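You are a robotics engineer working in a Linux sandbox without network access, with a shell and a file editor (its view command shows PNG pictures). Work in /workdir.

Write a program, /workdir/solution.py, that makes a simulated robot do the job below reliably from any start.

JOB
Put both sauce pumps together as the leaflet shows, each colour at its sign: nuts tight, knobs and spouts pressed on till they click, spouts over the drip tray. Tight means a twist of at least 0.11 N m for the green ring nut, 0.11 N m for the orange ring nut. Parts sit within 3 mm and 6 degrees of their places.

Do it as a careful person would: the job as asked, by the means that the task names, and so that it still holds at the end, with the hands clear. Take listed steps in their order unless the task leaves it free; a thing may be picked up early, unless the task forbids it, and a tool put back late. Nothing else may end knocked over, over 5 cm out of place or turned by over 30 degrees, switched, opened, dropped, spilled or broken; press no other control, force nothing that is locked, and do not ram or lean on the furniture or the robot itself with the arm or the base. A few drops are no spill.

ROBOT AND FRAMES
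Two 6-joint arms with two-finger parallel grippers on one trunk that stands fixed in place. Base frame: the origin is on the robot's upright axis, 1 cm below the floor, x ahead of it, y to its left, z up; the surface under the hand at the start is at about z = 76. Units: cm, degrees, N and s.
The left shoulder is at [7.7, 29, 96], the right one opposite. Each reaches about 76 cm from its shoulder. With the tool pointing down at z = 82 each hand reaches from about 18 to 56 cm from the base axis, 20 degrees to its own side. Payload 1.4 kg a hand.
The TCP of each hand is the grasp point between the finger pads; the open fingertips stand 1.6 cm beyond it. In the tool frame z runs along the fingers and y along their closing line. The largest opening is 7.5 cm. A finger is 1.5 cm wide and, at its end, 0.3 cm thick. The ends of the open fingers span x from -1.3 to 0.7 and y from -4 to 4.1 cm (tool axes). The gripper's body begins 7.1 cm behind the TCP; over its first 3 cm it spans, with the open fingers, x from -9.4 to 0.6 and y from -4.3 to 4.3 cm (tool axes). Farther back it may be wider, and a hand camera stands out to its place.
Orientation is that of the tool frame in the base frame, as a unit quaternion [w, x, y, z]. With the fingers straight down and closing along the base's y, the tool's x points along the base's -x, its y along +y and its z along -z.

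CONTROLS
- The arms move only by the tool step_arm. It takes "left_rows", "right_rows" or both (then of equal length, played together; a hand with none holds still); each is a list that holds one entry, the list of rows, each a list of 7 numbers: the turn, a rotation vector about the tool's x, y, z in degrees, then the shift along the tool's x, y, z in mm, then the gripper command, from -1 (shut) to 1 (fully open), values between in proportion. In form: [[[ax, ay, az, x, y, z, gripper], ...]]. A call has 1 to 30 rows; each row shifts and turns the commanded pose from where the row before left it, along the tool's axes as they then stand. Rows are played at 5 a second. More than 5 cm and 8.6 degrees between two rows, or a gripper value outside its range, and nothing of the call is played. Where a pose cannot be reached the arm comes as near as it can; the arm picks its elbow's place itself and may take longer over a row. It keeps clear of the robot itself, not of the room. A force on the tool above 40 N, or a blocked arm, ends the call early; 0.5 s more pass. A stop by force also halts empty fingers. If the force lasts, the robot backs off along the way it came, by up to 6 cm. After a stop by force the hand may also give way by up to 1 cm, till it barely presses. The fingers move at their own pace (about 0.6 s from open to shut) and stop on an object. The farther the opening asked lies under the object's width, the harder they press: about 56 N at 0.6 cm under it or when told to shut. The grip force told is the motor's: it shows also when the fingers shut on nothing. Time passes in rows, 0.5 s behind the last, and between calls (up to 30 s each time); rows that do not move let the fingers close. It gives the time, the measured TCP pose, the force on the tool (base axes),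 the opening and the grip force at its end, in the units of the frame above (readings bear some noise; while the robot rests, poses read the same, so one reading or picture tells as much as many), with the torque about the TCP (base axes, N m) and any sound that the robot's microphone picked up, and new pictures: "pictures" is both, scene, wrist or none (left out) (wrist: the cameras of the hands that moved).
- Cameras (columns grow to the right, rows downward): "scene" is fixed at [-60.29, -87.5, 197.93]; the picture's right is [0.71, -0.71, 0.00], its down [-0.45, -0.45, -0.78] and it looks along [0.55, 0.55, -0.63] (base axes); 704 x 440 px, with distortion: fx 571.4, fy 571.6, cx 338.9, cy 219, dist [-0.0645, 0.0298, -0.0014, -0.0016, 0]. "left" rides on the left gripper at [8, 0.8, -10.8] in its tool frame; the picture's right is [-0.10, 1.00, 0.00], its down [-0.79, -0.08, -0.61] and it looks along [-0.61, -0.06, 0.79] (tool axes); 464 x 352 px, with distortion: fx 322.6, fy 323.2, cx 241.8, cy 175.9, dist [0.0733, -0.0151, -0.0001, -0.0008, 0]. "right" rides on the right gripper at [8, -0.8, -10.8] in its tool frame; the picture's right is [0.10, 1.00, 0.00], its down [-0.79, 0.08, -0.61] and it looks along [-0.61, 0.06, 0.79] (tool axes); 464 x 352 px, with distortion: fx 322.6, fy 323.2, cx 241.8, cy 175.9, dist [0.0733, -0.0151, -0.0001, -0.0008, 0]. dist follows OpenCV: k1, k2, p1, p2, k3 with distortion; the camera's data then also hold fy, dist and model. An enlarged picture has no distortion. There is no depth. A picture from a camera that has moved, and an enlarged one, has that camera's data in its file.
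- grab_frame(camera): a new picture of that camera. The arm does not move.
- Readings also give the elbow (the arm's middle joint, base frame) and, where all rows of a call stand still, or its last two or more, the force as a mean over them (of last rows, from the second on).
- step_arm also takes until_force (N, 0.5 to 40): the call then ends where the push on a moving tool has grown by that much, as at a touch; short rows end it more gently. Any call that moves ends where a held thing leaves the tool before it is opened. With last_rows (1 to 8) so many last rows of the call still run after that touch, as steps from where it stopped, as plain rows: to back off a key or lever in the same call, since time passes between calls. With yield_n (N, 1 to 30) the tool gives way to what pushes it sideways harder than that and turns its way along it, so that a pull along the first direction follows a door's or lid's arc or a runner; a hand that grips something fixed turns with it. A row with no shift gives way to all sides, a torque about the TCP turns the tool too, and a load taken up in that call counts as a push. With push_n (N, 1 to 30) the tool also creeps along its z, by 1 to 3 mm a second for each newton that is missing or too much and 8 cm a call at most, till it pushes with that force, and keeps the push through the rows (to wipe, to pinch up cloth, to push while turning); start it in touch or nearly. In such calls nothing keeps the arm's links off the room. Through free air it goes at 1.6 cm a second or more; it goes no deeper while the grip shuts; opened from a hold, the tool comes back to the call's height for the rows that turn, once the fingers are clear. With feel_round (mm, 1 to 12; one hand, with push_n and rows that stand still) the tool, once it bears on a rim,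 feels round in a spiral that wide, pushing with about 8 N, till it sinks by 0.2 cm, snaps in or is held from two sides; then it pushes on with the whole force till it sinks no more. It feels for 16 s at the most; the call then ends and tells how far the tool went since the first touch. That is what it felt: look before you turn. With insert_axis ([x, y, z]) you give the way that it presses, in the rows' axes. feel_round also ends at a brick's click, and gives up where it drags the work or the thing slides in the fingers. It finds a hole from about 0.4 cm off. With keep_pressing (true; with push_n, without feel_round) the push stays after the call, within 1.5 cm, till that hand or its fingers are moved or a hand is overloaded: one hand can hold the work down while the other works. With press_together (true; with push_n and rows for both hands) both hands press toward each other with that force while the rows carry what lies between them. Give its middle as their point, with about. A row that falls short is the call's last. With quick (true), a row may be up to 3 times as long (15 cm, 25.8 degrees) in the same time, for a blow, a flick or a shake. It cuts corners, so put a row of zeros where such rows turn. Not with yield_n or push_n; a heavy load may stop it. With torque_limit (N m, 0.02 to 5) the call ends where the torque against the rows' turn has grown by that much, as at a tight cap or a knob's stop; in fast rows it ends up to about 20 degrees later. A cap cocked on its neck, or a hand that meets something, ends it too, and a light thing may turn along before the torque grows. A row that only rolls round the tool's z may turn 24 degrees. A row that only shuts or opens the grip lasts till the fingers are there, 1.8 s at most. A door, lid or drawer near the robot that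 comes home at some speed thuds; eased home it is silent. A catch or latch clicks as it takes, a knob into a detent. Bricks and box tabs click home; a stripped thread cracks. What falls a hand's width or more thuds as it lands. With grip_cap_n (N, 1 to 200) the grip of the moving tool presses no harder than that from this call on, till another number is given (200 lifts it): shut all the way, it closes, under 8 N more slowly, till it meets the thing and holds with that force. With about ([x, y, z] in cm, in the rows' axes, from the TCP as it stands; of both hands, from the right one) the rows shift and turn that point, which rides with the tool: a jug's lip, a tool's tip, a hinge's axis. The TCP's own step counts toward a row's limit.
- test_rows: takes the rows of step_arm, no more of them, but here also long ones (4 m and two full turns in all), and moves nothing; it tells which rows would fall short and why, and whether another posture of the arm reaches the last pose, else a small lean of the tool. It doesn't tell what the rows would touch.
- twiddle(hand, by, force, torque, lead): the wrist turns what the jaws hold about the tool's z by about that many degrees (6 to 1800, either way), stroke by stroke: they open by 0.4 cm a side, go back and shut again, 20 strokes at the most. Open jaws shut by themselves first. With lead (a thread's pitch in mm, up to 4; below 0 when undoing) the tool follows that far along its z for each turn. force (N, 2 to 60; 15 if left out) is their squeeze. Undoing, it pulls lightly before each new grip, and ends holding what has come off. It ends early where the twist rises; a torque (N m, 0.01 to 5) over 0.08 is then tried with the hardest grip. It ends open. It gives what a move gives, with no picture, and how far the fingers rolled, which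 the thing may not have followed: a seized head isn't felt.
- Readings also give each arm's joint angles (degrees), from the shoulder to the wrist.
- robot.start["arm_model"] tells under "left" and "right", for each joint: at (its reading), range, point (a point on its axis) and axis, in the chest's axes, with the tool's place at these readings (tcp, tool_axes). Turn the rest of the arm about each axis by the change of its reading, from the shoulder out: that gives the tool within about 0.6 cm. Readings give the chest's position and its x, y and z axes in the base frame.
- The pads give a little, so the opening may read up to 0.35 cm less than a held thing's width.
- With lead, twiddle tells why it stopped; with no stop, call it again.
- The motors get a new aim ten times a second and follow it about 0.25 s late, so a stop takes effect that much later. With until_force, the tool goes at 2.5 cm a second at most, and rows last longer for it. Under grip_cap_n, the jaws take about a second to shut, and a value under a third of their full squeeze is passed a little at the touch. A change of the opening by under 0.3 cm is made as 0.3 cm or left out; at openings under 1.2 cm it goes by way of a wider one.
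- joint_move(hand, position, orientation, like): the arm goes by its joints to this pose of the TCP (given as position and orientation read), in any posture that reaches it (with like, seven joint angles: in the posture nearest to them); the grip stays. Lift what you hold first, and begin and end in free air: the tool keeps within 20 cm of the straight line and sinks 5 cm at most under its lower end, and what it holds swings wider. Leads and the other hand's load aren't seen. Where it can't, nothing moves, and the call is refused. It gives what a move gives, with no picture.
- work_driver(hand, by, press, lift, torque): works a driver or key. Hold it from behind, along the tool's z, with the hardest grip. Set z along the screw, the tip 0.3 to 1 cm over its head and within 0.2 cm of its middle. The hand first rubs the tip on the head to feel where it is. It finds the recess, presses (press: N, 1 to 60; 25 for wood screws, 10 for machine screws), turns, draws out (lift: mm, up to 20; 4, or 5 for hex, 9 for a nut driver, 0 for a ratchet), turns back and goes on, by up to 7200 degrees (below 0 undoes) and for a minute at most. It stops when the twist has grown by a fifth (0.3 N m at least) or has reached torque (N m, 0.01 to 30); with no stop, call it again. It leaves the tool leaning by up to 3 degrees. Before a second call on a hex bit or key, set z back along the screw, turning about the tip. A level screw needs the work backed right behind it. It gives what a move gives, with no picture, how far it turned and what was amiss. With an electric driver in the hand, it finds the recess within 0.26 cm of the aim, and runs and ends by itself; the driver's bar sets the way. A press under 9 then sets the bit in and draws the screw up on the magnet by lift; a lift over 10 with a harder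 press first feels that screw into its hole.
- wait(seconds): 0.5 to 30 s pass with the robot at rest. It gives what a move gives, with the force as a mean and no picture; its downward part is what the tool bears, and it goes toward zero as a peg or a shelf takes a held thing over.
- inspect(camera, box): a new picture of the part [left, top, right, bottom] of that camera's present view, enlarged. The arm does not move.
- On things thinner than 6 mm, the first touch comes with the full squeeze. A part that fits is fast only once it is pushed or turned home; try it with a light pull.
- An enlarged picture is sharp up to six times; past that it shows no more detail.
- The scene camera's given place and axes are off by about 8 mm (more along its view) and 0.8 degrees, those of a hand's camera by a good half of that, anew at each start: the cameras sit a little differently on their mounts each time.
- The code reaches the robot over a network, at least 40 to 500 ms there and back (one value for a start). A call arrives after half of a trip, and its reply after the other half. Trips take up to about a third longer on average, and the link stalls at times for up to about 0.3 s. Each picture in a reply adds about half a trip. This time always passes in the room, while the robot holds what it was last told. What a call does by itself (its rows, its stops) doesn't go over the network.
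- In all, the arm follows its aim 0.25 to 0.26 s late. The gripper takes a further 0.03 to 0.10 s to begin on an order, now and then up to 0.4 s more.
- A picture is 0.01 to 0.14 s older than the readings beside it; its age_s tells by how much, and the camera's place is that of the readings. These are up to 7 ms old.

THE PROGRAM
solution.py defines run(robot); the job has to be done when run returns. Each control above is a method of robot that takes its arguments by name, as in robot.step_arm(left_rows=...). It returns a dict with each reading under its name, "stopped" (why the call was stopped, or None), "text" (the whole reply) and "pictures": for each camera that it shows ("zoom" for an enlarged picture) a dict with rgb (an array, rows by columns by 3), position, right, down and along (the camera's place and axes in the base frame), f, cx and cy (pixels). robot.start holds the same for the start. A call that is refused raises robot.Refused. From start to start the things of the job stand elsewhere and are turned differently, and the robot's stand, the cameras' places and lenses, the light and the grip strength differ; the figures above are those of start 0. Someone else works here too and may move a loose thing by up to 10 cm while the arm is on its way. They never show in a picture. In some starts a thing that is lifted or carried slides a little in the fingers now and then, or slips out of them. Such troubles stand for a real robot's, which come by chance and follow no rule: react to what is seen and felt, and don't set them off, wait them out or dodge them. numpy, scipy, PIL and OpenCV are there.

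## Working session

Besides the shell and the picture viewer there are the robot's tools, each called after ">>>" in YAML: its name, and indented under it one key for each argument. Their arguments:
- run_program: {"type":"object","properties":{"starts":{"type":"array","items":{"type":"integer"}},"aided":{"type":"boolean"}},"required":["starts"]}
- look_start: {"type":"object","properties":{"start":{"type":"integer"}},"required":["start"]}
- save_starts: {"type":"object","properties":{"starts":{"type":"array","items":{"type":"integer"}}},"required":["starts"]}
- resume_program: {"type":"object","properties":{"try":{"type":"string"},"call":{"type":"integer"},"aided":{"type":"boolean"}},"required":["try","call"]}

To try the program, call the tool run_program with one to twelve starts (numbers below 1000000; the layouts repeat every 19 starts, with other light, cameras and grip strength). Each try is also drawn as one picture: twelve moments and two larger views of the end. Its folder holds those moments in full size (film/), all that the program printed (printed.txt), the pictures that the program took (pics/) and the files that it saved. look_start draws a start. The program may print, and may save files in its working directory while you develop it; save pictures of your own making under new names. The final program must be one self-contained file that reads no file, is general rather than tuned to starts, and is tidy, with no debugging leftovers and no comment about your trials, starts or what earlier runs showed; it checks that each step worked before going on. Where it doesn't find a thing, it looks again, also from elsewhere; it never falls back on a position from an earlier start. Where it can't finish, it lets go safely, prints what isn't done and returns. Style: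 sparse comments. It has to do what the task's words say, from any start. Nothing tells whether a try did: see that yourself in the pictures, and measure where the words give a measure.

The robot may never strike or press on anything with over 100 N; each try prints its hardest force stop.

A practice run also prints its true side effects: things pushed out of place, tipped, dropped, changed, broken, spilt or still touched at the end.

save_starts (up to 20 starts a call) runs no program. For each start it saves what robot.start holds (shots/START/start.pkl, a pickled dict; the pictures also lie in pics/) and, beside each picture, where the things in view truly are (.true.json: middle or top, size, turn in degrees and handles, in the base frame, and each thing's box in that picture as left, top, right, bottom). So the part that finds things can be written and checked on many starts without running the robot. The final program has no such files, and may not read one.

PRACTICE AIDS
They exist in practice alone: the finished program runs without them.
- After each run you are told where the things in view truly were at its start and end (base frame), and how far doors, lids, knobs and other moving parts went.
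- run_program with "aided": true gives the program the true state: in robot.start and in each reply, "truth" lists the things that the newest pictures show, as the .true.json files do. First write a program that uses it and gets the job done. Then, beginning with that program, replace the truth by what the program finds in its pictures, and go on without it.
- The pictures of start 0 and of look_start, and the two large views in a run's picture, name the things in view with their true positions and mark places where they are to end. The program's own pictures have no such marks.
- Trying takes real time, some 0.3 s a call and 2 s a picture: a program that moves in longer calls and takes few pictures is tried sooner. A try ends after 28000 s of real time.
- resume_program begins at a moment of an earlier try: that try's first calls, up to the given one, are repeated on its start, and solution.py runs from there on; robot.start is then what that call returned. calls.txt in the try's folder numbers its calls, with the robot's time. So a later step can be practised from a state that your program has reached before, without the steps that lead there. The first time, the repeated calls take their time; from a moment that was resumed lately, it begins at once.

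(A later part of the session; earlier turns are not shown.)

```bash
cd /workdir && wc -l src/*.py && cat src/a_geometry.py src/b_shapes.py
```

```text
  245 src/a_geometry.py
  193 src/b_shapes.py
   60 src/c_kin.py
   88 src/d_vision.py
  292 src/e_world.py
  224 src/f_arm.py
  126 src/g_parts.py
  190 src/h_scene.py
   77 src/i_plan.py
  327 src/j_job.py
 1822 total
"""Puts both sauce pumps together, guided by the two hand cameras."""
import collections
import contextlib
import copy
import dataclasses
import functools
import itertools

import cv2
import numpy as np
from scipy.spatial import ConvexHull
from scipy.spatial.transform import Rotation

X, Y, Z = np.eye(3)
SIDE = {"left": 1, "right": -1}
ANY, SHINY, GREY, BROWN, GREEN, ORANGE = range(6)
CHROMA = np.array([[np.nan, np.nan], [np.nan, np.nan], [0.08, -0.13], [0.33, -0.38], [-0.55, -0.7], [0.72, -0.7]])


# ---------------------------------------------------------------- poses (4 x 4, cm)

def norm(v):
    return np.linalg.norm(v, axis=-1)


def unit(v):
    v = np.asarray(v, float)
    return v / np.maximum(norm(v), 1e-9)[..., None]


def pose(p=(0, 0, 0), R=None):
    T = np.eye(4)
    T[:3, 3] = p
    if R is not None:
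        T[:3, :3] = R
    return T


def shift(x=0.0, y=0.0, z=0.0):
    return pose((x, y, z))


def exp_rot(w):
    return cv2.Rodrigues(np.array(w, float))[0]


def log_rot(R):
    return Rotation.from_matrix(R).as_rotvec()


def turn(axis, degrees):
    return pose(R=exp_rot(np.radians(degrees) * axis))


def inv(T):
    return pose(-T[:3, :3].T @ T[:3, 3], T[:3, :3].T)


def apply(T, points):
    return np.asarray(points, float) @ T[:3, :3].T + T[:3, 3]


def nudged(T, d):
    """T shifted by d[:3] and turned by d[3:] (radians), in its own axes."""
    return T @ pose(d[:3], exp_rot(d[3:]))


def between(A, B):
    D = inv(A) @ B
    return np.r_[D[:3, 3], log_rot(D[:3, :3])]


def adjoint(T):
    R = T[:3, :3]
    return np.block([[R, np.cross(T[:3, 3], R.T).T], [np.zeros((3, 3)), R]])


def play(xy=0.0, z=0.0, tilt=0.0, yaw=0.0):
    """Standard deviations of a pose."""
    return np.r_[xy, xy, z, np.radians([tilt, tilt, yaw])]


def yaw_of(T):
    return np.degrees(np.arctan2(T[1, 0], T[0, 0]))


def tilt_of(T):
    return np.degrees(np.arccos(np.clip(T[2, 2], -1, 1)))


def wrap(angle, period=360.0):
    return (angle + period / 2) % period - period / 2


def ring(r, z, n, x=0.0, y=0.0):
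    a = 2 * np.pi * (np.arange(n) + 0.5) / n
    return np.c_[x + r * np.cos(a), y + r * np.sin(a), np.full(n, z)]


def corners(x0, x1, y0, y1, z):
    return np.array([[x0, y0, z], [x1, y0, z], [x1, y1, z], [x0, y1, z]], float)


# ---------------------------------------------------------------- shapes

class Solid:
    """A convex body, kept as the planes of its faces."""

    def __init__(self, points, material=ANY):
        self.points, self.material = np.array(points, float), material
        hull = ConvexHull(self.points)
        low, high = self.points.min(0), self.points.max(0)
        bounds = np.r_[np.c_[np.eye(3), -high], np.c_[-np.eye(3), low]]
        self.planes = np.unique(np.r_[hull.equations, bounds].round(5), axis=0)
        self.faces = self.points[hull.simplices]
        self.centre, self.radius = (low + high) / 2, norm(high - low) / 2

    def distance(self, points):
        return (points @ self.planes[:, :3].T + self.planes[:, 3]).max(-1)

    def depth(self, eye, rays, grow):
        """How far each ray goes before it meets the body."""
        depth = np.full(len(rays), np.inf)
        way = self.centre - eye
        near = way @ way - (rays @ way) ** 2 < (self.radius + grow) ** 2
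        if near.any():
            rate = rays[near] @ self.planes[:, :3].T + 1e-12
            t = (grow[near, None] - self.planes[:, :3] @ eye - self.planes[:, 3]) / rate
            enter, leave = np.where(rate < 0, t, 0).max(1), np.where(rate > 0, t, np.inf).min(1)
            depth[near] = np.where((enter > 3) & (enter < leave), enter, np.inf)
        return depth

    def surface(self, step):
        for a, b, c in self.faces:
            n = int(max(norm(b - a), norm(c - a)) / step) + 1
            i, j = np.nonzero(np.add.outer(range(n + 1), range(n + 1)) <= n)
            yield a + np.outer(i / n, b - a) + np.outer(j / n, c - a)


class Shape:
    """Edges to match in pictures, and solids for hiding and clearance.

    What is added takes on the present material, slack (how ill defined an edge
    is, in cm) and shade (1 where it is brighter inside the edge, -1 darker)."""

    def __init__(self, material=ANY, spacing=0.15):
        self.material, self.spacing, self.slack, self.shade = material, spacing, 0.02, 0
        self.samples, self.solids, self.curves = np.zeros((0, 12)), [], 0
        self.fringe, self.floors, self.wiry = 0.0, [], False

    def cloud(self):
        points = np.vstack([patch for solid in self.solids for patch in solid.surface(0.7)])
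        return points[np.unique(points // 0.5, axis=0, return_index=True)[1]]

    def add(self, points, along, radius=0.0, slope=0.0, side=0.0):
        rows = np.zeros((len(points), 12))
        rows[:, :3], rows[:, 3:6], rows[:, 6], rows[:, 7] = points, unit(along), radius, slope
        rows[:, 8:] = side, self.curves, self.slack, self.shade
        self.samples = np.r_[self.samples, rows]
        self.curves += 1

    def spread(self, a, b, trim):
        a, b = np.array(a, float), np.array(b, float)
        end = unit(b - a) * trim
        return np.linspace(a + end, b - end, max(2, int(norm(b - a) / self.spacing)))

    def line(self, a, b, trim=0.15):
        self.add(self.spread(a, b, trim), np.subtract(b, a))

    def frame(self, x0, x1, y0, y1, z, trim=0.15):
        c = corners(x0, x1, y0, y1, z)
        for i in range(4):
            self.line(c[i - 1], c[i], trim)

    def posts(self, x0, x1, y0, y1, z0, z1, trim=0.12):
        for a, b in zip(corners(x0, x1, y0, y1, z0), corners(x0, x1, y0, y1, z1)):
            self.line(a, b, trim)

    def circle(self, r, z, x=0.0, y=0.0):
        n = max(24, int(2 * np.pi * r / 0.15))
        self.add(ring(r, z, n, x, y), np.cross(Z, ring(1, 0, n)))

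    def hole(self, r, z, x=0.0):
        self.shade = -1
        self.circle(r, z, x)
        self.shade = 0

    def limbs(self, centres, along, radius, slope=0.0):
        for side in (1, -1):
            self.add(centres, along, radius, slope, side)

    def body(self, *points):
        self.solids.append(Solid(np.vstack(points), self.material))

    def box(self, x0, x1, y0, y1, z0, z1):
        self.body(corners(x0, x1, y0, y1, z0), corners(x0, x1, y0, y1, z1))

    def floor(self, x0, x1, y0, y1, z0, z1):
        self.box(x0, x1, y0, y1, z0, z1)
        self.floors.append(((x0, y0), (x1, y1), z1))

    def walls(self, x0, x1, y0, y1, z0, z1, thick, short=0.0):
        self.box(x0, x0 + thick, y0 + short, y1 - short, z0, z1)
        self.box(x1 - thick, x1, y0 + short, y1 - short, z0, z1)
        self.box(x0 + short, x1 - short, y0, y0 + thick, z0, z1)
        self.box(x0 + short, x1 - short, y1 - thick, y1, z0, z1)

    def cone(self, r0, z0, r1, z1, x=0.0, y=0.0, outline=True):
        self.body(ring(r0, z0, 16, x, y), ring(r1, z1, 16, x, y))
        if outline:
            centres = self.spread((x, y, z0), (x, y, z1), 0.1)
            self.limbs(centres, Z, np.interp(centres[:, 2], [z0, z1], [r0, r1]), (r0 - r1) / (z1 - z0))

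    def cylinder(self, r, z0, z1, x=0.0, y=0.0, outline=True):
        self.cone(r, z0, r, z1, x, y, outline)

    def edges(self, eye):
        """Points, tangents and a mask of the edges that exist as seen from eye."""
        s = self.samples
        points, along, radius, slope, side = s[:, :3], s[:, 3:6], s[:, 6:7], s[:, 7:8], s[:, 8:9]
        height = ((eye - points) * along).sum(1, keepdims=True)
        out = eye - points - height * along
        cos = (radius - slope * height) / np.maximum(norm(out), 1e-6)[:, None]
        real = np.abs(cos[:, 0]) < 0.98
        cos = np.clip(cos, -1, 1)
        normal = cos * unit(out) + side * np.sqrt(1 - cos ** 2) * np.cross(along, unit(out))
        return points + radius * normal, unit(along - slope * normal), real


class Sphere(Shape):
    def __init__(self, radius):
        super().__init__()
        self.radius = radius
        self.circle(radius, 0)
        for self.material, levels in ((ANY, (-80, -40, 0, 40)), (SHINY, (40, 60, 80))):
            self.body(*[ring(radius * np.cos(a), radius * (1 + np.sin(a)), 8) for a in np.radians(levels)])

    def edges(self, eye):
        view = eye - self.radius * Z
        sin = self.radius / norm(view)
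        u = unit(np.cross(view, [0.3, 0.9, -0.3]))
        axes = np.array([u, np.cross(unit(view), u), unit(view)])
        points = self.radius * (Z + sin * unit(view)) + np.sqrt(1 - sin ** 2) * self.samples[:, :3] @ axes
        return points, self.samples[:, 3:6] @ axes, np.ones(len(points), bool)


POCKET_X, POCKET_Y, HOLE_X, SOCKET_X = 3.4, 4.8, 2.2, -4.0


def station_shape():
    s = Shape(spacing=0.3)
    s.floor(-10.1, 10.1, -9.2, 9.2, 0, 0.85)
    s.floor(-9.4, -3.8, -8.6, 8.6, 0.85, 1.47)
    s.shade, bars = 1, 1.06 * np.arange(-7, 8)
    for way, end in ((1, -4.25), (-1, -8.85)):
        s.add([[end, y, 1.47] for y in bars], way * Y)
        s.add([[x, y - 0.165 * way, 1.47] for y in bars for x in (-8.3, -6.5, -4.8)], way * X)
    s.shade, s.slack = 0, 0.05
    for y, colour in ((POCKET_Y, GREEN), (-POCKET_Y, ORANGE)):
        pocket = POCKET_X - 6.5, POCKET_X + 6.5, y - 3.3, y + 3.3
        s.material = ANY
        s.walls(*pocket, 0.85, 4.5, 0.3)
        s.frame(*pocket, 4.5, 0.3)
        s.posts(*pocket, 0.85, 4.5, 0.4)
        s.material = colour
        s.box(-3.14, -3.1, y - 3, y + 3, 2.26, 4.26)
        s.line((-3.14, y - 3, 2.26), (-3.14, y + 3, 2.26))
    return s


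def stand_shape():
    s = Shape()
    s.body(corners(16.8, 20, -24, 24, 13.3), corners(16.8, 20, -24, 24, 15.5), corners(26, 27, -24, 24, 42))
    s.box(29, 30, -24, 24, 0, 13.3)
    return s


def tray_shape(side):
    s = Shape(BROWN, 0.6)
    for x, y, r, z in ((0, -6.8, 2.0, 1.2), (0, 0, 1.6, 1.0), (2.5, 10.4, 1.01, 2.4), (-9, -7.3, 1.02, 0.3)):
        s.cylinder(r, 0, z, x, side * y, z > 0.5)
        s.circle(r, z, x, side * y)
    outline = -14.0, 20.75, *sorted([-11.25 * side, 13.67 * side])
    s.slack = 0.1
    s.floor(*outline, -0.5, 0)
    s.walls(*outline, 0, 0.85, 0.4)
    s.frame(*outline, 0.85, 2)
    s.frame(*outline, -0.4, 2)
    return s


def jar_shape(colour):
    s = Shape(GREY, 0.25)
    s.walls(-6, 6, -2.8, 2.8, 0, 8.5, 0.3, 0.2)
    s.box(-5.8, 5.8, -2.6, 2.6, 0, 8.3)
    for foot in corners(-5.72, 5.72, -2.52, 2.52, 0):
        s.limbs(s.spread(foot, foot + 8.5 * Z, 0.4), Z, 0.28)
    s.shade = 1
    s.frame(-6, 6, -2.8, 2.8, 8.5, 0.4)
    s.shade = -1
    s.frame(-5.7, 5.7, -2.5, 2.5, 8.5, 0.3)
    s.shade, s.slack = 0, 0.06
    s.frame(-6, 6, -2.8, 2.8, 0.12, 0.5)
    return s


def lid_shape(colour):
    s = Shape(colour)
    plate = -6.1, 6.1, -2.9, 2.9
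    s.box(*plate, 0.72, 1.5)
    s.box(-5.5, 5.5, -2.3, 2.3, 0, 0.72)
    s.frame(*plate, 0.72)
    s.frame(*plate, 1.5)
    s.posts(*plate, 0.72, 1.5)
    s.hole(1.56, 1.5, HOLE_X)
    for x in (HOLE_X - 2.4, HOLE_X + 2.1):
        s.box(x, x + 0.3, -2, 2, 1.5, 1.9)
    s.cylinder(1.18, 1.5, 2.8, SOCKET_X)
    s.circle(1.18, 1.5, SOCKET_X)
    s.circle(1.18, 2.8, SOCKET_X)
    return s


def barrel_shape(colour):
    s = Shape()
    s.cylinder(1.5, 0.3, 7.9)
    s.material = colour
    s.box(-2, 2, -2, 2, 7.9, 8.32)
    s.frame(-2, 2, -2, 2, 7.9)
    s.frame(-2, 2, -2, 2, 8.32)
    s.cylinder(1.49, 8.32, 9.68)
    s.circle(1.49, 8.32)
    s.circle(1.49, 9.68)
    s.hole(1.18, 9.68)
    return s


def ball_shape(colour):
    return Sphere(0.8)


def spring_shape(colour):
    s = Shape(SHINY)
    s.wiry, s.slack, s.shade = True, 0.04, 1
    s.cylinder(1.08, 0, 4.0, outline=False)
    for z, way in ((0.05, 1), (3.95, -1)):
        s.circle(1.1, z)
        s.add(s.spread((0, 0, 0), (0, 0, 4), 0.2), way * Z, 1.09, 0, 1)
    return s


def piston_shape(colour):
    s = Shape(colour)
    s.cylinder(1.12, 0.2, 1.25)
    s.circle(1.12, 1.25)
    s.material = ANY
    s.cylinder(0.5, 1.4, 8.35)
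    s.cone(0.5, 8.35, 0.35, 8.5, outline=False)
    s.circle(0.5, 8.35)
    s.circle(0.35, 8.5)
    return s


def nut_shape(colour):
    s = Shape(colour)
    s.hole(0.54, 1.7)
    s.slack = 0.04
    s.cylinder(1.95, 0, 1.7)
    for z in (0.08, 1.2, 1.66):
        s.circle(1.95, z)
    return s


def collar_shape(colour):
    s = Shape(GREY)
    s.cylinder(1.1, 0, 1.6)
    s.circle(1.1, 0.08)
    s.shade = 1
    s.circle(1.1, 1.6)
    s.hole(0.62, 1.6)
    return s


def knob_shape(colour):
    s = Shape(colour)
    s.cylinder(1.69, 0.2, 1.93)
    s.circle(1.69, 0.24)
    s.circle(1.69, 1.93)
    arc = np.linspace(0.05, 0.52, 12)
    radii, heights = 3.27 * np.sin(arc), 3.27 * np.cos(arc) - 0.87
    s.limbs(np.outer(heights, Z), Z, radii, 1 / np.tan(arc))
    s.body(ring(1.69, 1.93, 16), ring(1.1, 2.21, 16), ring(0.4, 2.37, 16))
    return s


def spout_shape(colour):
    s = Shape()
    s.cylinder(0.58, 0.3, 4.55)
    s.limbs(s.spread((-1.08, 0, 5.6), (-3.92, 0, 5.6), 0), X, 0.58)
    s.body(ring(0.58, -1.08, 12, 5.6)[:, ::-1], ring(0.58, -3.92, 12, 5.6)[:, ::-1])
    arc = np.linspace(0.1, np.pi / 2 - 0.1, 8)
    for x, way in ((-1.08, 1), (-3.92, -1)):
        out, along = np.c_[way * np.cos(arc), 0 * arc, np.sin(arc)], np.c_[-way * np.sin(arc), 0 * arc, np.cos(arc)]
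        s.limbs([x, 0, 4.52] + 1.08 * out, along, 0.58)
        s.body(ring(0.55, x, 12, 5.6)[:, ::-1], ring(0.55, 4.55, 12, x + 1.08 * way))
    s.material = colour
    s.cylinder(0.69, 3.76, 4.62, -5)
    s.cone(0.42, 3.17, 0.69, 3.76, -5)
    s.circle(0.69, 4.62, -5)
    s.circle(0.42, 3.17, -5)
    return s


def finger_shape(side):
    def section(x0, x1, thick, z):
        return corners(x0, x1, 0, side * thick, z)

    s = Shape()
    s.body(section(-0.75, 0.65, 0.3, 1.6), section(-4.1, 0.8, 0.8, -2.1))
    s.body(section(-4.1, 0.8, 0.8, -2.1), section(-7.2, 0.9, 1.8, -4.7))
    s.body(section(-7.2, 0.9, 1.8, -4.7), section(-9.3, 0.9, 2.1, -5.4), section(-9.3, 0.9, 2.4, -6.4))
    s.shade, s.fringe = -side, 0.3
    outline = np.array([[0.76, 0.64, -1.1], [0.65, 0.26, 1.6], [0.65, 0, 1.6], [-0.75, 0, 1.6], [-2.4, 0.05, -0.2]])
    for a, b in zip(outline * [1, side, 1], outline[1:] * [1, side, 1]):
        s.line(a, b, 0.1)
    return s


def hand_shape():
    s = Shape()
    s.fringe = 0.5
    s.box(-9.4, 0.8, -4.3, 4.3, -8.2, -6.2)
    s.cylinder(3.0, -15, -8.2, -4.4, outline=False)
    s.box(-2, 8, -1.8, 1.8, -13, -11.4)
    s.body(ring(1.6, -2, 8, 8.8, -11.6)[:, [0, 2, 1]], ring(1.6, 2, 8, 8.8, -11.6)[:, [0, 2, 1]])
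    s.cylinder(7.0, -20, -14.5, -4.4, outline=False)
    return s
```

```bash
cd /workdir && cat src/d_vision.py src/e_world.py
```

```text
# ---------------------------------------------------------------- pictures

def blur(image, sigma):
    return cv2.GaussianBlur(image.astype(np.float32), (0, 0), sigma)


def pixels_at(image, where):
    return cv2.remap(image, where.astype(np.float32), None, cv2.INTER_LINEAR)


class Picture:
    def __init__(self, data, camera, skip=()):
        self.camera, self.skip, self.f, self.centre = camera, skip, data["f"], np.array([data["cx"], data["cy"]])
        rgb = blur(np.asarray(data["rgb"]), 0.8)
        self.size = np.array(rgb.shape[1::-1])
        self.whiteness = np.log(rgb.min(-1) + 20)
        self.chroma = np.log((rgb[..., ::2] + 8) / (rgb[..., 1:2] + 8))
        mixed = rgb @ np.float32([[0.33, 0.9, 0.3], [0.34, -0.9, 0.3], [0.33, 0, -0.6]])
        self.brightness = mixed[..., 0] + 30
        level = 32 * blur(self.brightness, 8)[..., None]
        self.gx, self.gy = cv2.Scharr(mixed, -1, 1, 0) / level, cv2.Scharr(mixed, -1, 0, 1) / level
        self.grain = max(0.005, 2 * np.percentile(norm(self.gx), 30))

    def project(self, points):
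        return points[..., :2] / np.maximum(points[..., 2:], 0.1) * self.f + self.centre

    def rays(self, pixels):
        return unit(np.c_[(pixels - self.centre) / self.f, np.ones(len(pixels))])

    def holds(self, pixels):
        return ((pixels > 4) & (pixels < self.size - 5)).all(-1)

    def crossings(self, pixel, normal, sigma, materials, shade):
        """The likeliest edges along each normal: their offsets and how well they suit."""
        reach = int(2.5 * sigma.max()) + 3
        steps = np.arange(-reach, reach + 1)
        line = pixel[:, None] + steps[:, None] * normal[:, None]
        tangent = normal[:, None, ::-1] * [-1, 1]
        gx, gy = (sum(pixels_at(g, line + k * tangent) for k in (-1.5, 0, 1.5)) / 3 for g in (self.gx, self.gy))
        nx, ny = np.float32(normal.T[:, :, None, None])
        across = gx * nx + gy * ny
        strength, askew = norm(across), norm(gy * nx - gx * ny)[:, 1:-1]
        before, here, after = strength[:, :-2], strength[:, 1:-1], strength[:, 2:]
        quality = ((here > before) & (here >= after) & (askew < 0.5 * here)) * np.sqrt(np.clip((here - self.grain) / 0.04, 0, 1))
        quality *= np.where(shade[:, None] * across[:, 1:-1, 0] < 0, 0.2, 1)

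        seen = [pixels_at(self.chroma, line[:, 1:-1] + k * normal[:, None]) for k in (-2.5, 2.5)]
        due = CHROMA[materials][:, :, None]
        contrast = norm(due[1] - due[0])
        step = norm(seen[1] - seen[0] - 0.8 * (due[1] - due[0])) / (0.18 + np.where(contrast, 0.3 * contrast, 0.6 * norm(due[0])))
        misfit = sum(np.nan_to_num(m) ** 2 for m in (step, norm(seen[0] - due[0]) / 0.45, norm(seen[1] - due[1]) / 0.45))
        quality *= np.exp(-misfit / 2)

        offset = steps[1:-1] + np.clip(0.5 * (before - after) / (before - 2 * here + after - 1e-9), -0.5, 0.5)
        best = np.argsort(-quality * np.exp(-(offset / sigma[:, None]) ** 2 / 4), axis=1)[:, :5]
        return np.take_along_axis(offset, best, 1), np.take_along_axis(quality, best, 1)

    def coils(self, scale):
        """The same view, with edges only round the patches that are crossed by fine wires."""
        def filtered(image, operation, height, width):
            return cv2.morphologyEx(image, operation, np.ones((max(3, int(height * scale) | 1), int(width * scale) | 1), np.uint8))

        fine = np.log(filtered(self.brightness, cv2.MORPH_CLOSE, 0.45, 0) / filtered(self.brightness, cv2.MORPH_OPEN, 0.45, 0))
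        patches = np.clip((fine - 0.025 - 1.5 * np.percentile(fine, 30)) / 0.08, 0, 1)
        patches = blur(filtered(filtered(patches, cv2.MORPH_CLOSE, 0.55, 0.1), cv2.MORPH_OPEN, 0.55, 0.25), 1)
        view = copy.copy(self)
        view.gx, view.gy = (cv2.Scharr(np.dstack([patches] * 3), -1, *order) / 220 for order in ((1, 0), (0, 1)))
        return view

    def glitters(self, outline):
        """Whether polished metal shows inside an outline."""
        mask = cv2.fillConvexPoly(np.zeros(self.whiteness.shape, np.uint8), cv2.convexHull(np.int32(outline)), 1) > 0
        white, chroma = self.whiteness[mask], self.chroma[mask]
        usual, bright = np.percentile(white, [40, 96])
        return bright - usual > 0.25 and norm(chroma[white >= bright].mean(0)) < 0.25

    def evidence(self, tolerance):
        """Maps of how much each pixel speaks for each material, then for edges of eight directions."""
        maps = [blur(np.nan_to_num(np.exp(-(norm(self.chroma - c) / 0.3) ** 2)), tolerance) for c in CHROMA]
        glints = np.clip(4 * (self.whiteness - blur(self.whiteness, 4)), 0, 1) * maps[GREY]
        maps[SHINY] = blur(cv2.dilate(glints, np.ones((7, 7))), tolerance)
        for a in np.arange(8) * np.pi / 8:
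            edge = norm(self.gx * np.cos(a) + self.gy * np.sin(a)) - 1.5 * norm(self.gy * np.cos(a) - self.gx * np.sin(a))
            edge = np.clip((edge - self.grain) / 0.03, 0, 1)
            maps.append(np.hypot(1, 0.8 * tolerance) * (blur(edge, tolerance) - 0.7 * blur(edge, 4 * tolerance + 3)))
        return np.array(maps)


# ---------------------------------------------------------------- where things are

@dataclasses.dataclass
class Fit:
    change: np.ndarray
    P: np.ndarray
    outlines: list

    def score(self, thing):
        """The share of the edges of a thing and its load that were found."""
        group = [o for o in self.outlines if o.thing.rests_on(thing)]
        return sum(o.support * len(o.pixel) for o in group) / (sum(len(o.pixel) for o in group) + 20)

    def proof(self, thing, unseen=0.0):
        return max((o.proof() for o in self.outlines if o.thing is thing), default=unseen)


class Frame:
    """A pose relative to its parent; its error takes six entries of the world's state."""

    def __init__(self, world, name, parent, T, sigma, shape=None):
        self.world, self.name, self.shape, self.at = world, name, shape, world.reserve()
        self.lost = False
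        world.frames.append(self)
        self.put(parent, T, sigma)

    def put(self, parent, T, sigma, about=np.eye(4)):
        self.parent, self.T = parent, T
        self.world.fade(self.at, 0, sigma, about)

    def loosen(self, sigma, about=np.eye(4)):
        self.world.fade(self.at, 1, sigma, about)

    def pose(self):
        return self.parent.pose() @ self.T if self.parent else self.T

    def known(self):
        return not self.lost and (not self.parent or self.parent.known())

    def rests_on(self, other):
        return self is other or bool(self.parent) and self.parent.rests_on(other)

    def locate(self, change, known):
        """The pose after a change of the state, and how it moves with the state."""
        if self not in known:
            T = nudged(self.T, change[self.at])
            base, H = self.parent.locate(change, known) if self.parent else (np.eye(4), np.zeros((6, len(change))))
            H = adjoint(inv(T)) @ H
            H[:, self.at] += np.eye(6)
            known[self] = base @ T, H
        return known[self]

    def correct(self, change):
        self.T = nudged(self.T, change[self.at])


class Tool(Frame):
    """The true hand: the joints as read, plus a lasting bias and a drift with posture, less the backlash."""

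    def __init__(self, world, name, kinematics, q):
        super().__init__(world, name, None, None, np.radians([2.0] * 6), hand_shape())
        self.kinematics, self.q, self.q_seen, self.way = kinematics, q, np.zeros(6), np.ones(6)
        self.bias, self.drift, self.backlash = np.zeros((3, 6))
        self.drift_at, self.backlash_at = world.reserve(), world.reserve()
        world.fade(self.backlash_at, 0, np.radians([0.15] * 6))

    def links(self):
        return self.q - self.way * self.backlash

    def pose(self):
        return self.kinematics.tool(self.links() + self.bias + self.drift)

    def joints(self, T):
        return self.kinematics.joints(T) - self.bias - self.drift

    def locate(self, change, known):
        if self not in known:
            q = self.links() + self.bias + self.drift + change[self.at] + change[self.drift_at] - self.way * change[self.backlash_at]
            T, H = self.kinematics.tool(q), np.zeros((6, len(change)))
            J = self.kinematics.jacobian(q, T)
            H[:, self.at], H[:, self.drift_at], H[:, self.backlash_at] = J, J, -J * self.way
            known[self] = T, H
        return known[self]

    def correct(self, change):
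        self.bias, self.drift = self.bias + change[self.at], self.drift + change[self.drift_at]
        self.backlash = self.backlash + change[self.backlash_at]

    def wander(self):
        travel = norm(self.q - self.q_seen)
        if travel > 0.001:
            keep = np.exp(-travel - 0.03)
            self.world.fade(self.drift_at, keep, np.radians([0.3] * 6) * np.sqrt(1 - keep ** 2))
            self.drift, self.q_seen = keep * self.drift, self.q


class Outline:
    """The edges of one thing as they should appear in a picture."""

    def __init__(self, thing, picture, known, chosen=None):
        (C, H_camera), (T, H_thing) = picture.camera.locate(None, known), thing.locate(None, known)
        M = inv(C) @ T
        self.thing, self.picture, self.H = thing, picture, H_thing - adjoint(inv(M)) @ H_camera
        points, along, real = thing.shape.edges(inv(M)[:3, 3])
        if chosen is None:
            pixel = picture.project(apply(M, points))
            chosen = np.flatnonzero(real & picture.holds(pixel))
            cell = pixel[chosen] // 3 @ [1, 500] + 250000 * thing.shape.samples[chosen, 9]
            chosen = chosen[np.unique(cell, return_index=True)[1]]
        points, along = points[chosen], along[chosen] @ M[:3, :3].T
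        seen = apply(M, points)
        flat, scale = seen[:, :2] / seen[:, 2:], picture.f / seen[:, 2]
        self.chosen, self.pixel, self.range = chosen, picture.project(seen), norm(seen)
        self.normal = unit(along[:, :2] - flat * along[:, 2:])[:, ::-1] * [1, -1]
        push = np.c_[self.normal, -(self.normal * flat).sum(1)] * scale[:, None] @ M[:3, :3]
        self.J = np.c_[push, np.cross(points, push)]
        curve, slack, self.shade = thing.shape.samples[chosen, 9:].T
        self.floor = np.hypot(0.6, slack * scale)
        self.curves = np.unique(curve)[:, None] == curve

    def match(self, materials, P, looseness):
        picture, shade, scale, self.bonus = self.picture, self.shade, self.picture.f / self.range, 1.0
        if self.thing.shape.wiry and scale.mean() > 20:
            picture, self.bonus = picture.coils(scale.mean()), 1.7
        elif self.thing.shape.wiry:
            shade = 0 * shade
        spread = np.sqrt(np.abs((self.J @ (self.H @ P @ self.H.T) * self.J).sum(1)))
        self.spread = np.minimum(spread, np.minimum(20, 0.8 * scale))
        sigma = np.hypot(self.floor, looseness * self.spread)
        materials[1, shade < 0] = ANY
        self.offsets, self.quality = picture.crossings(self.pixel, self.normal, sigma, materials, shade)

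    def weigh(self, change, looseness):
        """What the matched edges tell of the thing's pose before the camera, as information."""
        sigma = np.hypot(self.floor, looseness * self.spread)
        miss = self.offsets - (self.J @ (self.H @ change))[:, None]
        likely = self.quality * np.exp(-(miss / sigma[:, None]) ** 2 / 3)
        total = likely.sum(1) + 1e-9
        trust = self.trust = total / (total + 0.1)
        self.support = trust.sum() / (len(trust) + 4)
        weight = trust / sigma ** 2 * np.clip(5 * self.support - 0.8, 1e-6, 1)
        rows = np.c_[self.J, (likely * miss).sum(1) / total]
        # the points of one curve share most of their error
        shared = self.curves @ (weight[:, None] * rows)
        firmness = self.curves @ weight + 2 * self.curves.sum(1) / (self.curves @ sigma ** 2)
        A = rows.T @ (weight[:, None] * rows) - shared.T @ (shared / firmness[:, None])
        A = np.linalg.solve(np.eye(6) + A[:6, :6] * play(0.008, 0.008, 0.08, 0.08) ** 2, A[:6])
        return self.H.T @ A[:, :6] @ self.H, self.H.T @ A[:, 6]

    def proof(self):
        """The share of the edges that were found, along the direction in which it is least."""
        if isinstance(self.thing.shape, Sphere) and not self.picture.glitters(self.pixel):
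            return 0.0
        a = np.arange(8) * np.pi / 8
        facing = (self.normal @ [np.cos(a), np.sin(a)]) ** 4
        return self.bonus * ((self.trust @ facing + 8 * self.support) / (facing.sum(0) + 8)).min()


class World:
    """A Kalman filter over the poses of all things and the errors of both arms and cameras."""

    def __init__(self):
        self.frames, self.P = [], np.zeros((0, 0))
        self.table = Frame(self, "table", None, shift(z=75.5), play(z=1.5))

    def reserve(self):
        self.P = np.pad(self.P, (0, 6))
        return slice(len(self.P) - 6, len(self.P))

    def fade(self, at, keep, sigma, about=np.eye(4)):
        self.P[at] *= keep
        self.P[:, at] *= keep
        self.P[at, at] += adjoint(about) * sigma ** 2 @ adjoint(about).T

    def things(self):
        return [frame for frame in self.frames if frame.shape and frame.known()]

    def locate(self, change=None):
        known = {}
        for frame in self.frames:
            frame.locate(np.zeros(len(self.P)) if change is None else change, known)
        return known

    def cast(self, known, things, eye, rays, owners=-1):
        """Depth, material and index of the first of things that each ray meets."""
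        depth, material, index = np.full(len(rays), np.inf), np.full(len(rays), ANY), np.full(len(rays), -1)
        for i, thing in enumerate(things):
            T = known[thing][0]
            local = apply(inv(T), eye), rays @ T[:3, :3], np.full(len(rays), thing.shape.fringe) * (owners != i)
            for solid in thing.shape.solids:
                reach = solid.depth(*local)
                nearer = reach < depth
                depth[nearer], material[nearer], index[nearer] = reach[nearer], solid.material, i
        return depth, material, index

    def outlines(self, picture, known, things):
        """Each thing's unhidden edges, with the materials to either side of them."""
        C = known[picture.camera][0]
        drafts = [Outline(thing, picture, known) for thing in things]
        owner = np.concatenate([np.full(len(o.pixel), i) for i, o in enumerate(drafts)])
        far = np.concatenate([o.range for o in drafts])
        pixels = np.vstack([o.pixel + k * o.normal for k in (0, -2.5, 2.5) for o in drafts])
        hits = self.cast(known, things, C[:3, 3], picture.rays(pixels) @ C[:3, :3].T, np.tile(owner, 3))
        depth, material, index = (a.reshape(3, -1) for a in hits)
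        shown = (depth[0] > far - 0.15) & ((index == owner) | (depth > far - 1)).all(0)
        for i, draft in enumerate(drafts):
            keep = shown[owner == i]
            if keep.sum() > 5:
                yield Outline(draft.thing, picture, known, draft.chosen[keep]), material[1:, shown & (owner == i)]

    def fit(self, pictures, skip=(), change=None, width=1.0):
        """Moves the state until the edges lie on those of the pictures, matching ever more narrowly."""
        change = np.zeros(len(self.P)) if change is None else change
        for step in range(12):
            looseness = width * 0.68 ** step
            if step % 4 == 0:
                matched_at, known, outlines = change, self.locate(change), []
                for picture in pictures:
                    for outline, materials in self.outlines(picture, known, self.things()):
                        if outline.thing not in [*skip, *picture.skip]:
                            outline.match(materials, self.P, looseness)
                            outlines.append(outline)
            A, b = np.zeros_like(self.P), np.zeros(len(self.P))
            for outline in outlines:
                more = outline.weigh(change - matched_at, looseness)
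                A, b = A + more[0], b + more[1]
            P = np.linalg.solve(np.eye(len(A)) + self.P @ A, self.P)
            change = P @ (b + A @ change)
        return Fit(change, (P + P.T) / 2, outlines)

    def accept(self, fit):
        self.P = fit.P
        for frame in self.frames:
            frame.correct(fit.change)

    def floor(self, xy):
        """The points on which a thing would stand at these places."""
        points = np.c_[xy, np.full(len(xy), self.table.T[2, 3])]
        for thing in self.things():
            for low, high, height in thing.shape.floors:
                local = apply(inv(thing.pose()), points)[:, :2]
                points[((local > low) & (local < high)).all(1), 2] = thing.pose()[2, 3] + height
        return points

    def sightings(self, picture, thing, places, turns, step, count):
        """The poses, of those given, at which a thing and its load best explain the picture."""
        known, things = self.locate(), self.things()
        group = [other for other in things if other.rests_on(thing)]
        C, T = known[picture.camera][0], known[thing][0]
        ray = C[:3, :3] @ picture.rays(picture.size[None] * [0.5, 0.3])[0]
        distance = (np.median(places[:, 2]) - C[2, 3]) / min(ray[2], -0.3)
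        middle = C[:3, 3] + distance * ray

        width, height = picture.size // 4
        coarse = picture.rays(4.0 * np.mgrid[:width, :height].T.reshape(-1, 2) + 1.5) @ C[:3, :3].T
        depth = self.cast(known, [other for other in things if other not in group], C[:3, 3], coarse)[0]
        hits = C[:3, 3] + coarse * np.minimum(depth, 999)[:, None]
        covered = np.isfinite(depth) & (hits[:, 2] > self.floor(hits[:, :2])[:, 2] + 0.4)
        maps = picture.evidence(max(1.0, 0.6 * step * picture.f / distance))
        maps[:, cv2.resize(np.uint8(covered).reshape(height, width), tuple(picture.size)) > 0] = 0.1
        maps[:, [0, -1]] = maps[:, :, [0, -1]] = 0.1

        scores, random = [], np.random.default_rng(0)
        for R in turns:
            trial = {**known, **{f: (pose(middle) @ R @ inv(T) @ known[f][0], known[f][1]) for f in group}}
            points, layers, number = [], [], max(25, 100 // len(group))
            for outline, _ in self.outlines(picture, trial, group):
                some = random.permutation(len(outline.pixel))[:number]
                direction = np.round(np.arctan2(*outline.normal[some, ::-1].T) * 8 / np.pi).astype(int) % 8
                rays = unit(apply(trial[outline.thing][0], random.choice(outline.thing.shape.cloud, len(some))) - C[:3, 3])
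                depth, material, _ = self.cast(trial, group, C[:3, 3], rays)
                points += [picture.rays(outline.pixel[some]) * outline.range[some, None], rays @ C[:3, :3] * depth[:, None]]
                layers += [len(CHROMA) + direction, material]
            points, layers = np.vstack(points), np.concatenate(layers)
            moved = np.float32(points[layers != ANY]) + np.float32((places - middle) @ C[:3, :3])[:, None]
            u, v = np.clip(picture.project(moved) + 0.5, 0, picture.size - 1).astype(int).T
            scores.append(maps[layers[layers != ANY, None], v, u].mean(0))
        scores, best = np.array(scores), []
        for _ in range(count):
            i, j = np.unravel_index(scores.argmax(), scores.shape)
            best.append((scores[i, j], pose(places[j]) @ turns[i]))
            alike = [norm(log_rot(R[:3, :3].T @ turns[i][:3, :3])) < 0.6 for R in turns]
            scores[np.outer(alike, norm(places - places[j]) < 0.8 + step)] = -1
        return best

    def guess(self, picture, thing, T):
        """The likeliest change of the state that makes a thing appear at T."""
        H = Outline(thing, picture, self.locate()).H
        noise = np.diag(play(0.2, 0.2, 10, 0.5) ** 2)
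        return self.P @ H.T @ np.linalg.solve(H @ self.P @ H.T + noise, between(thing.pose(), T))
```

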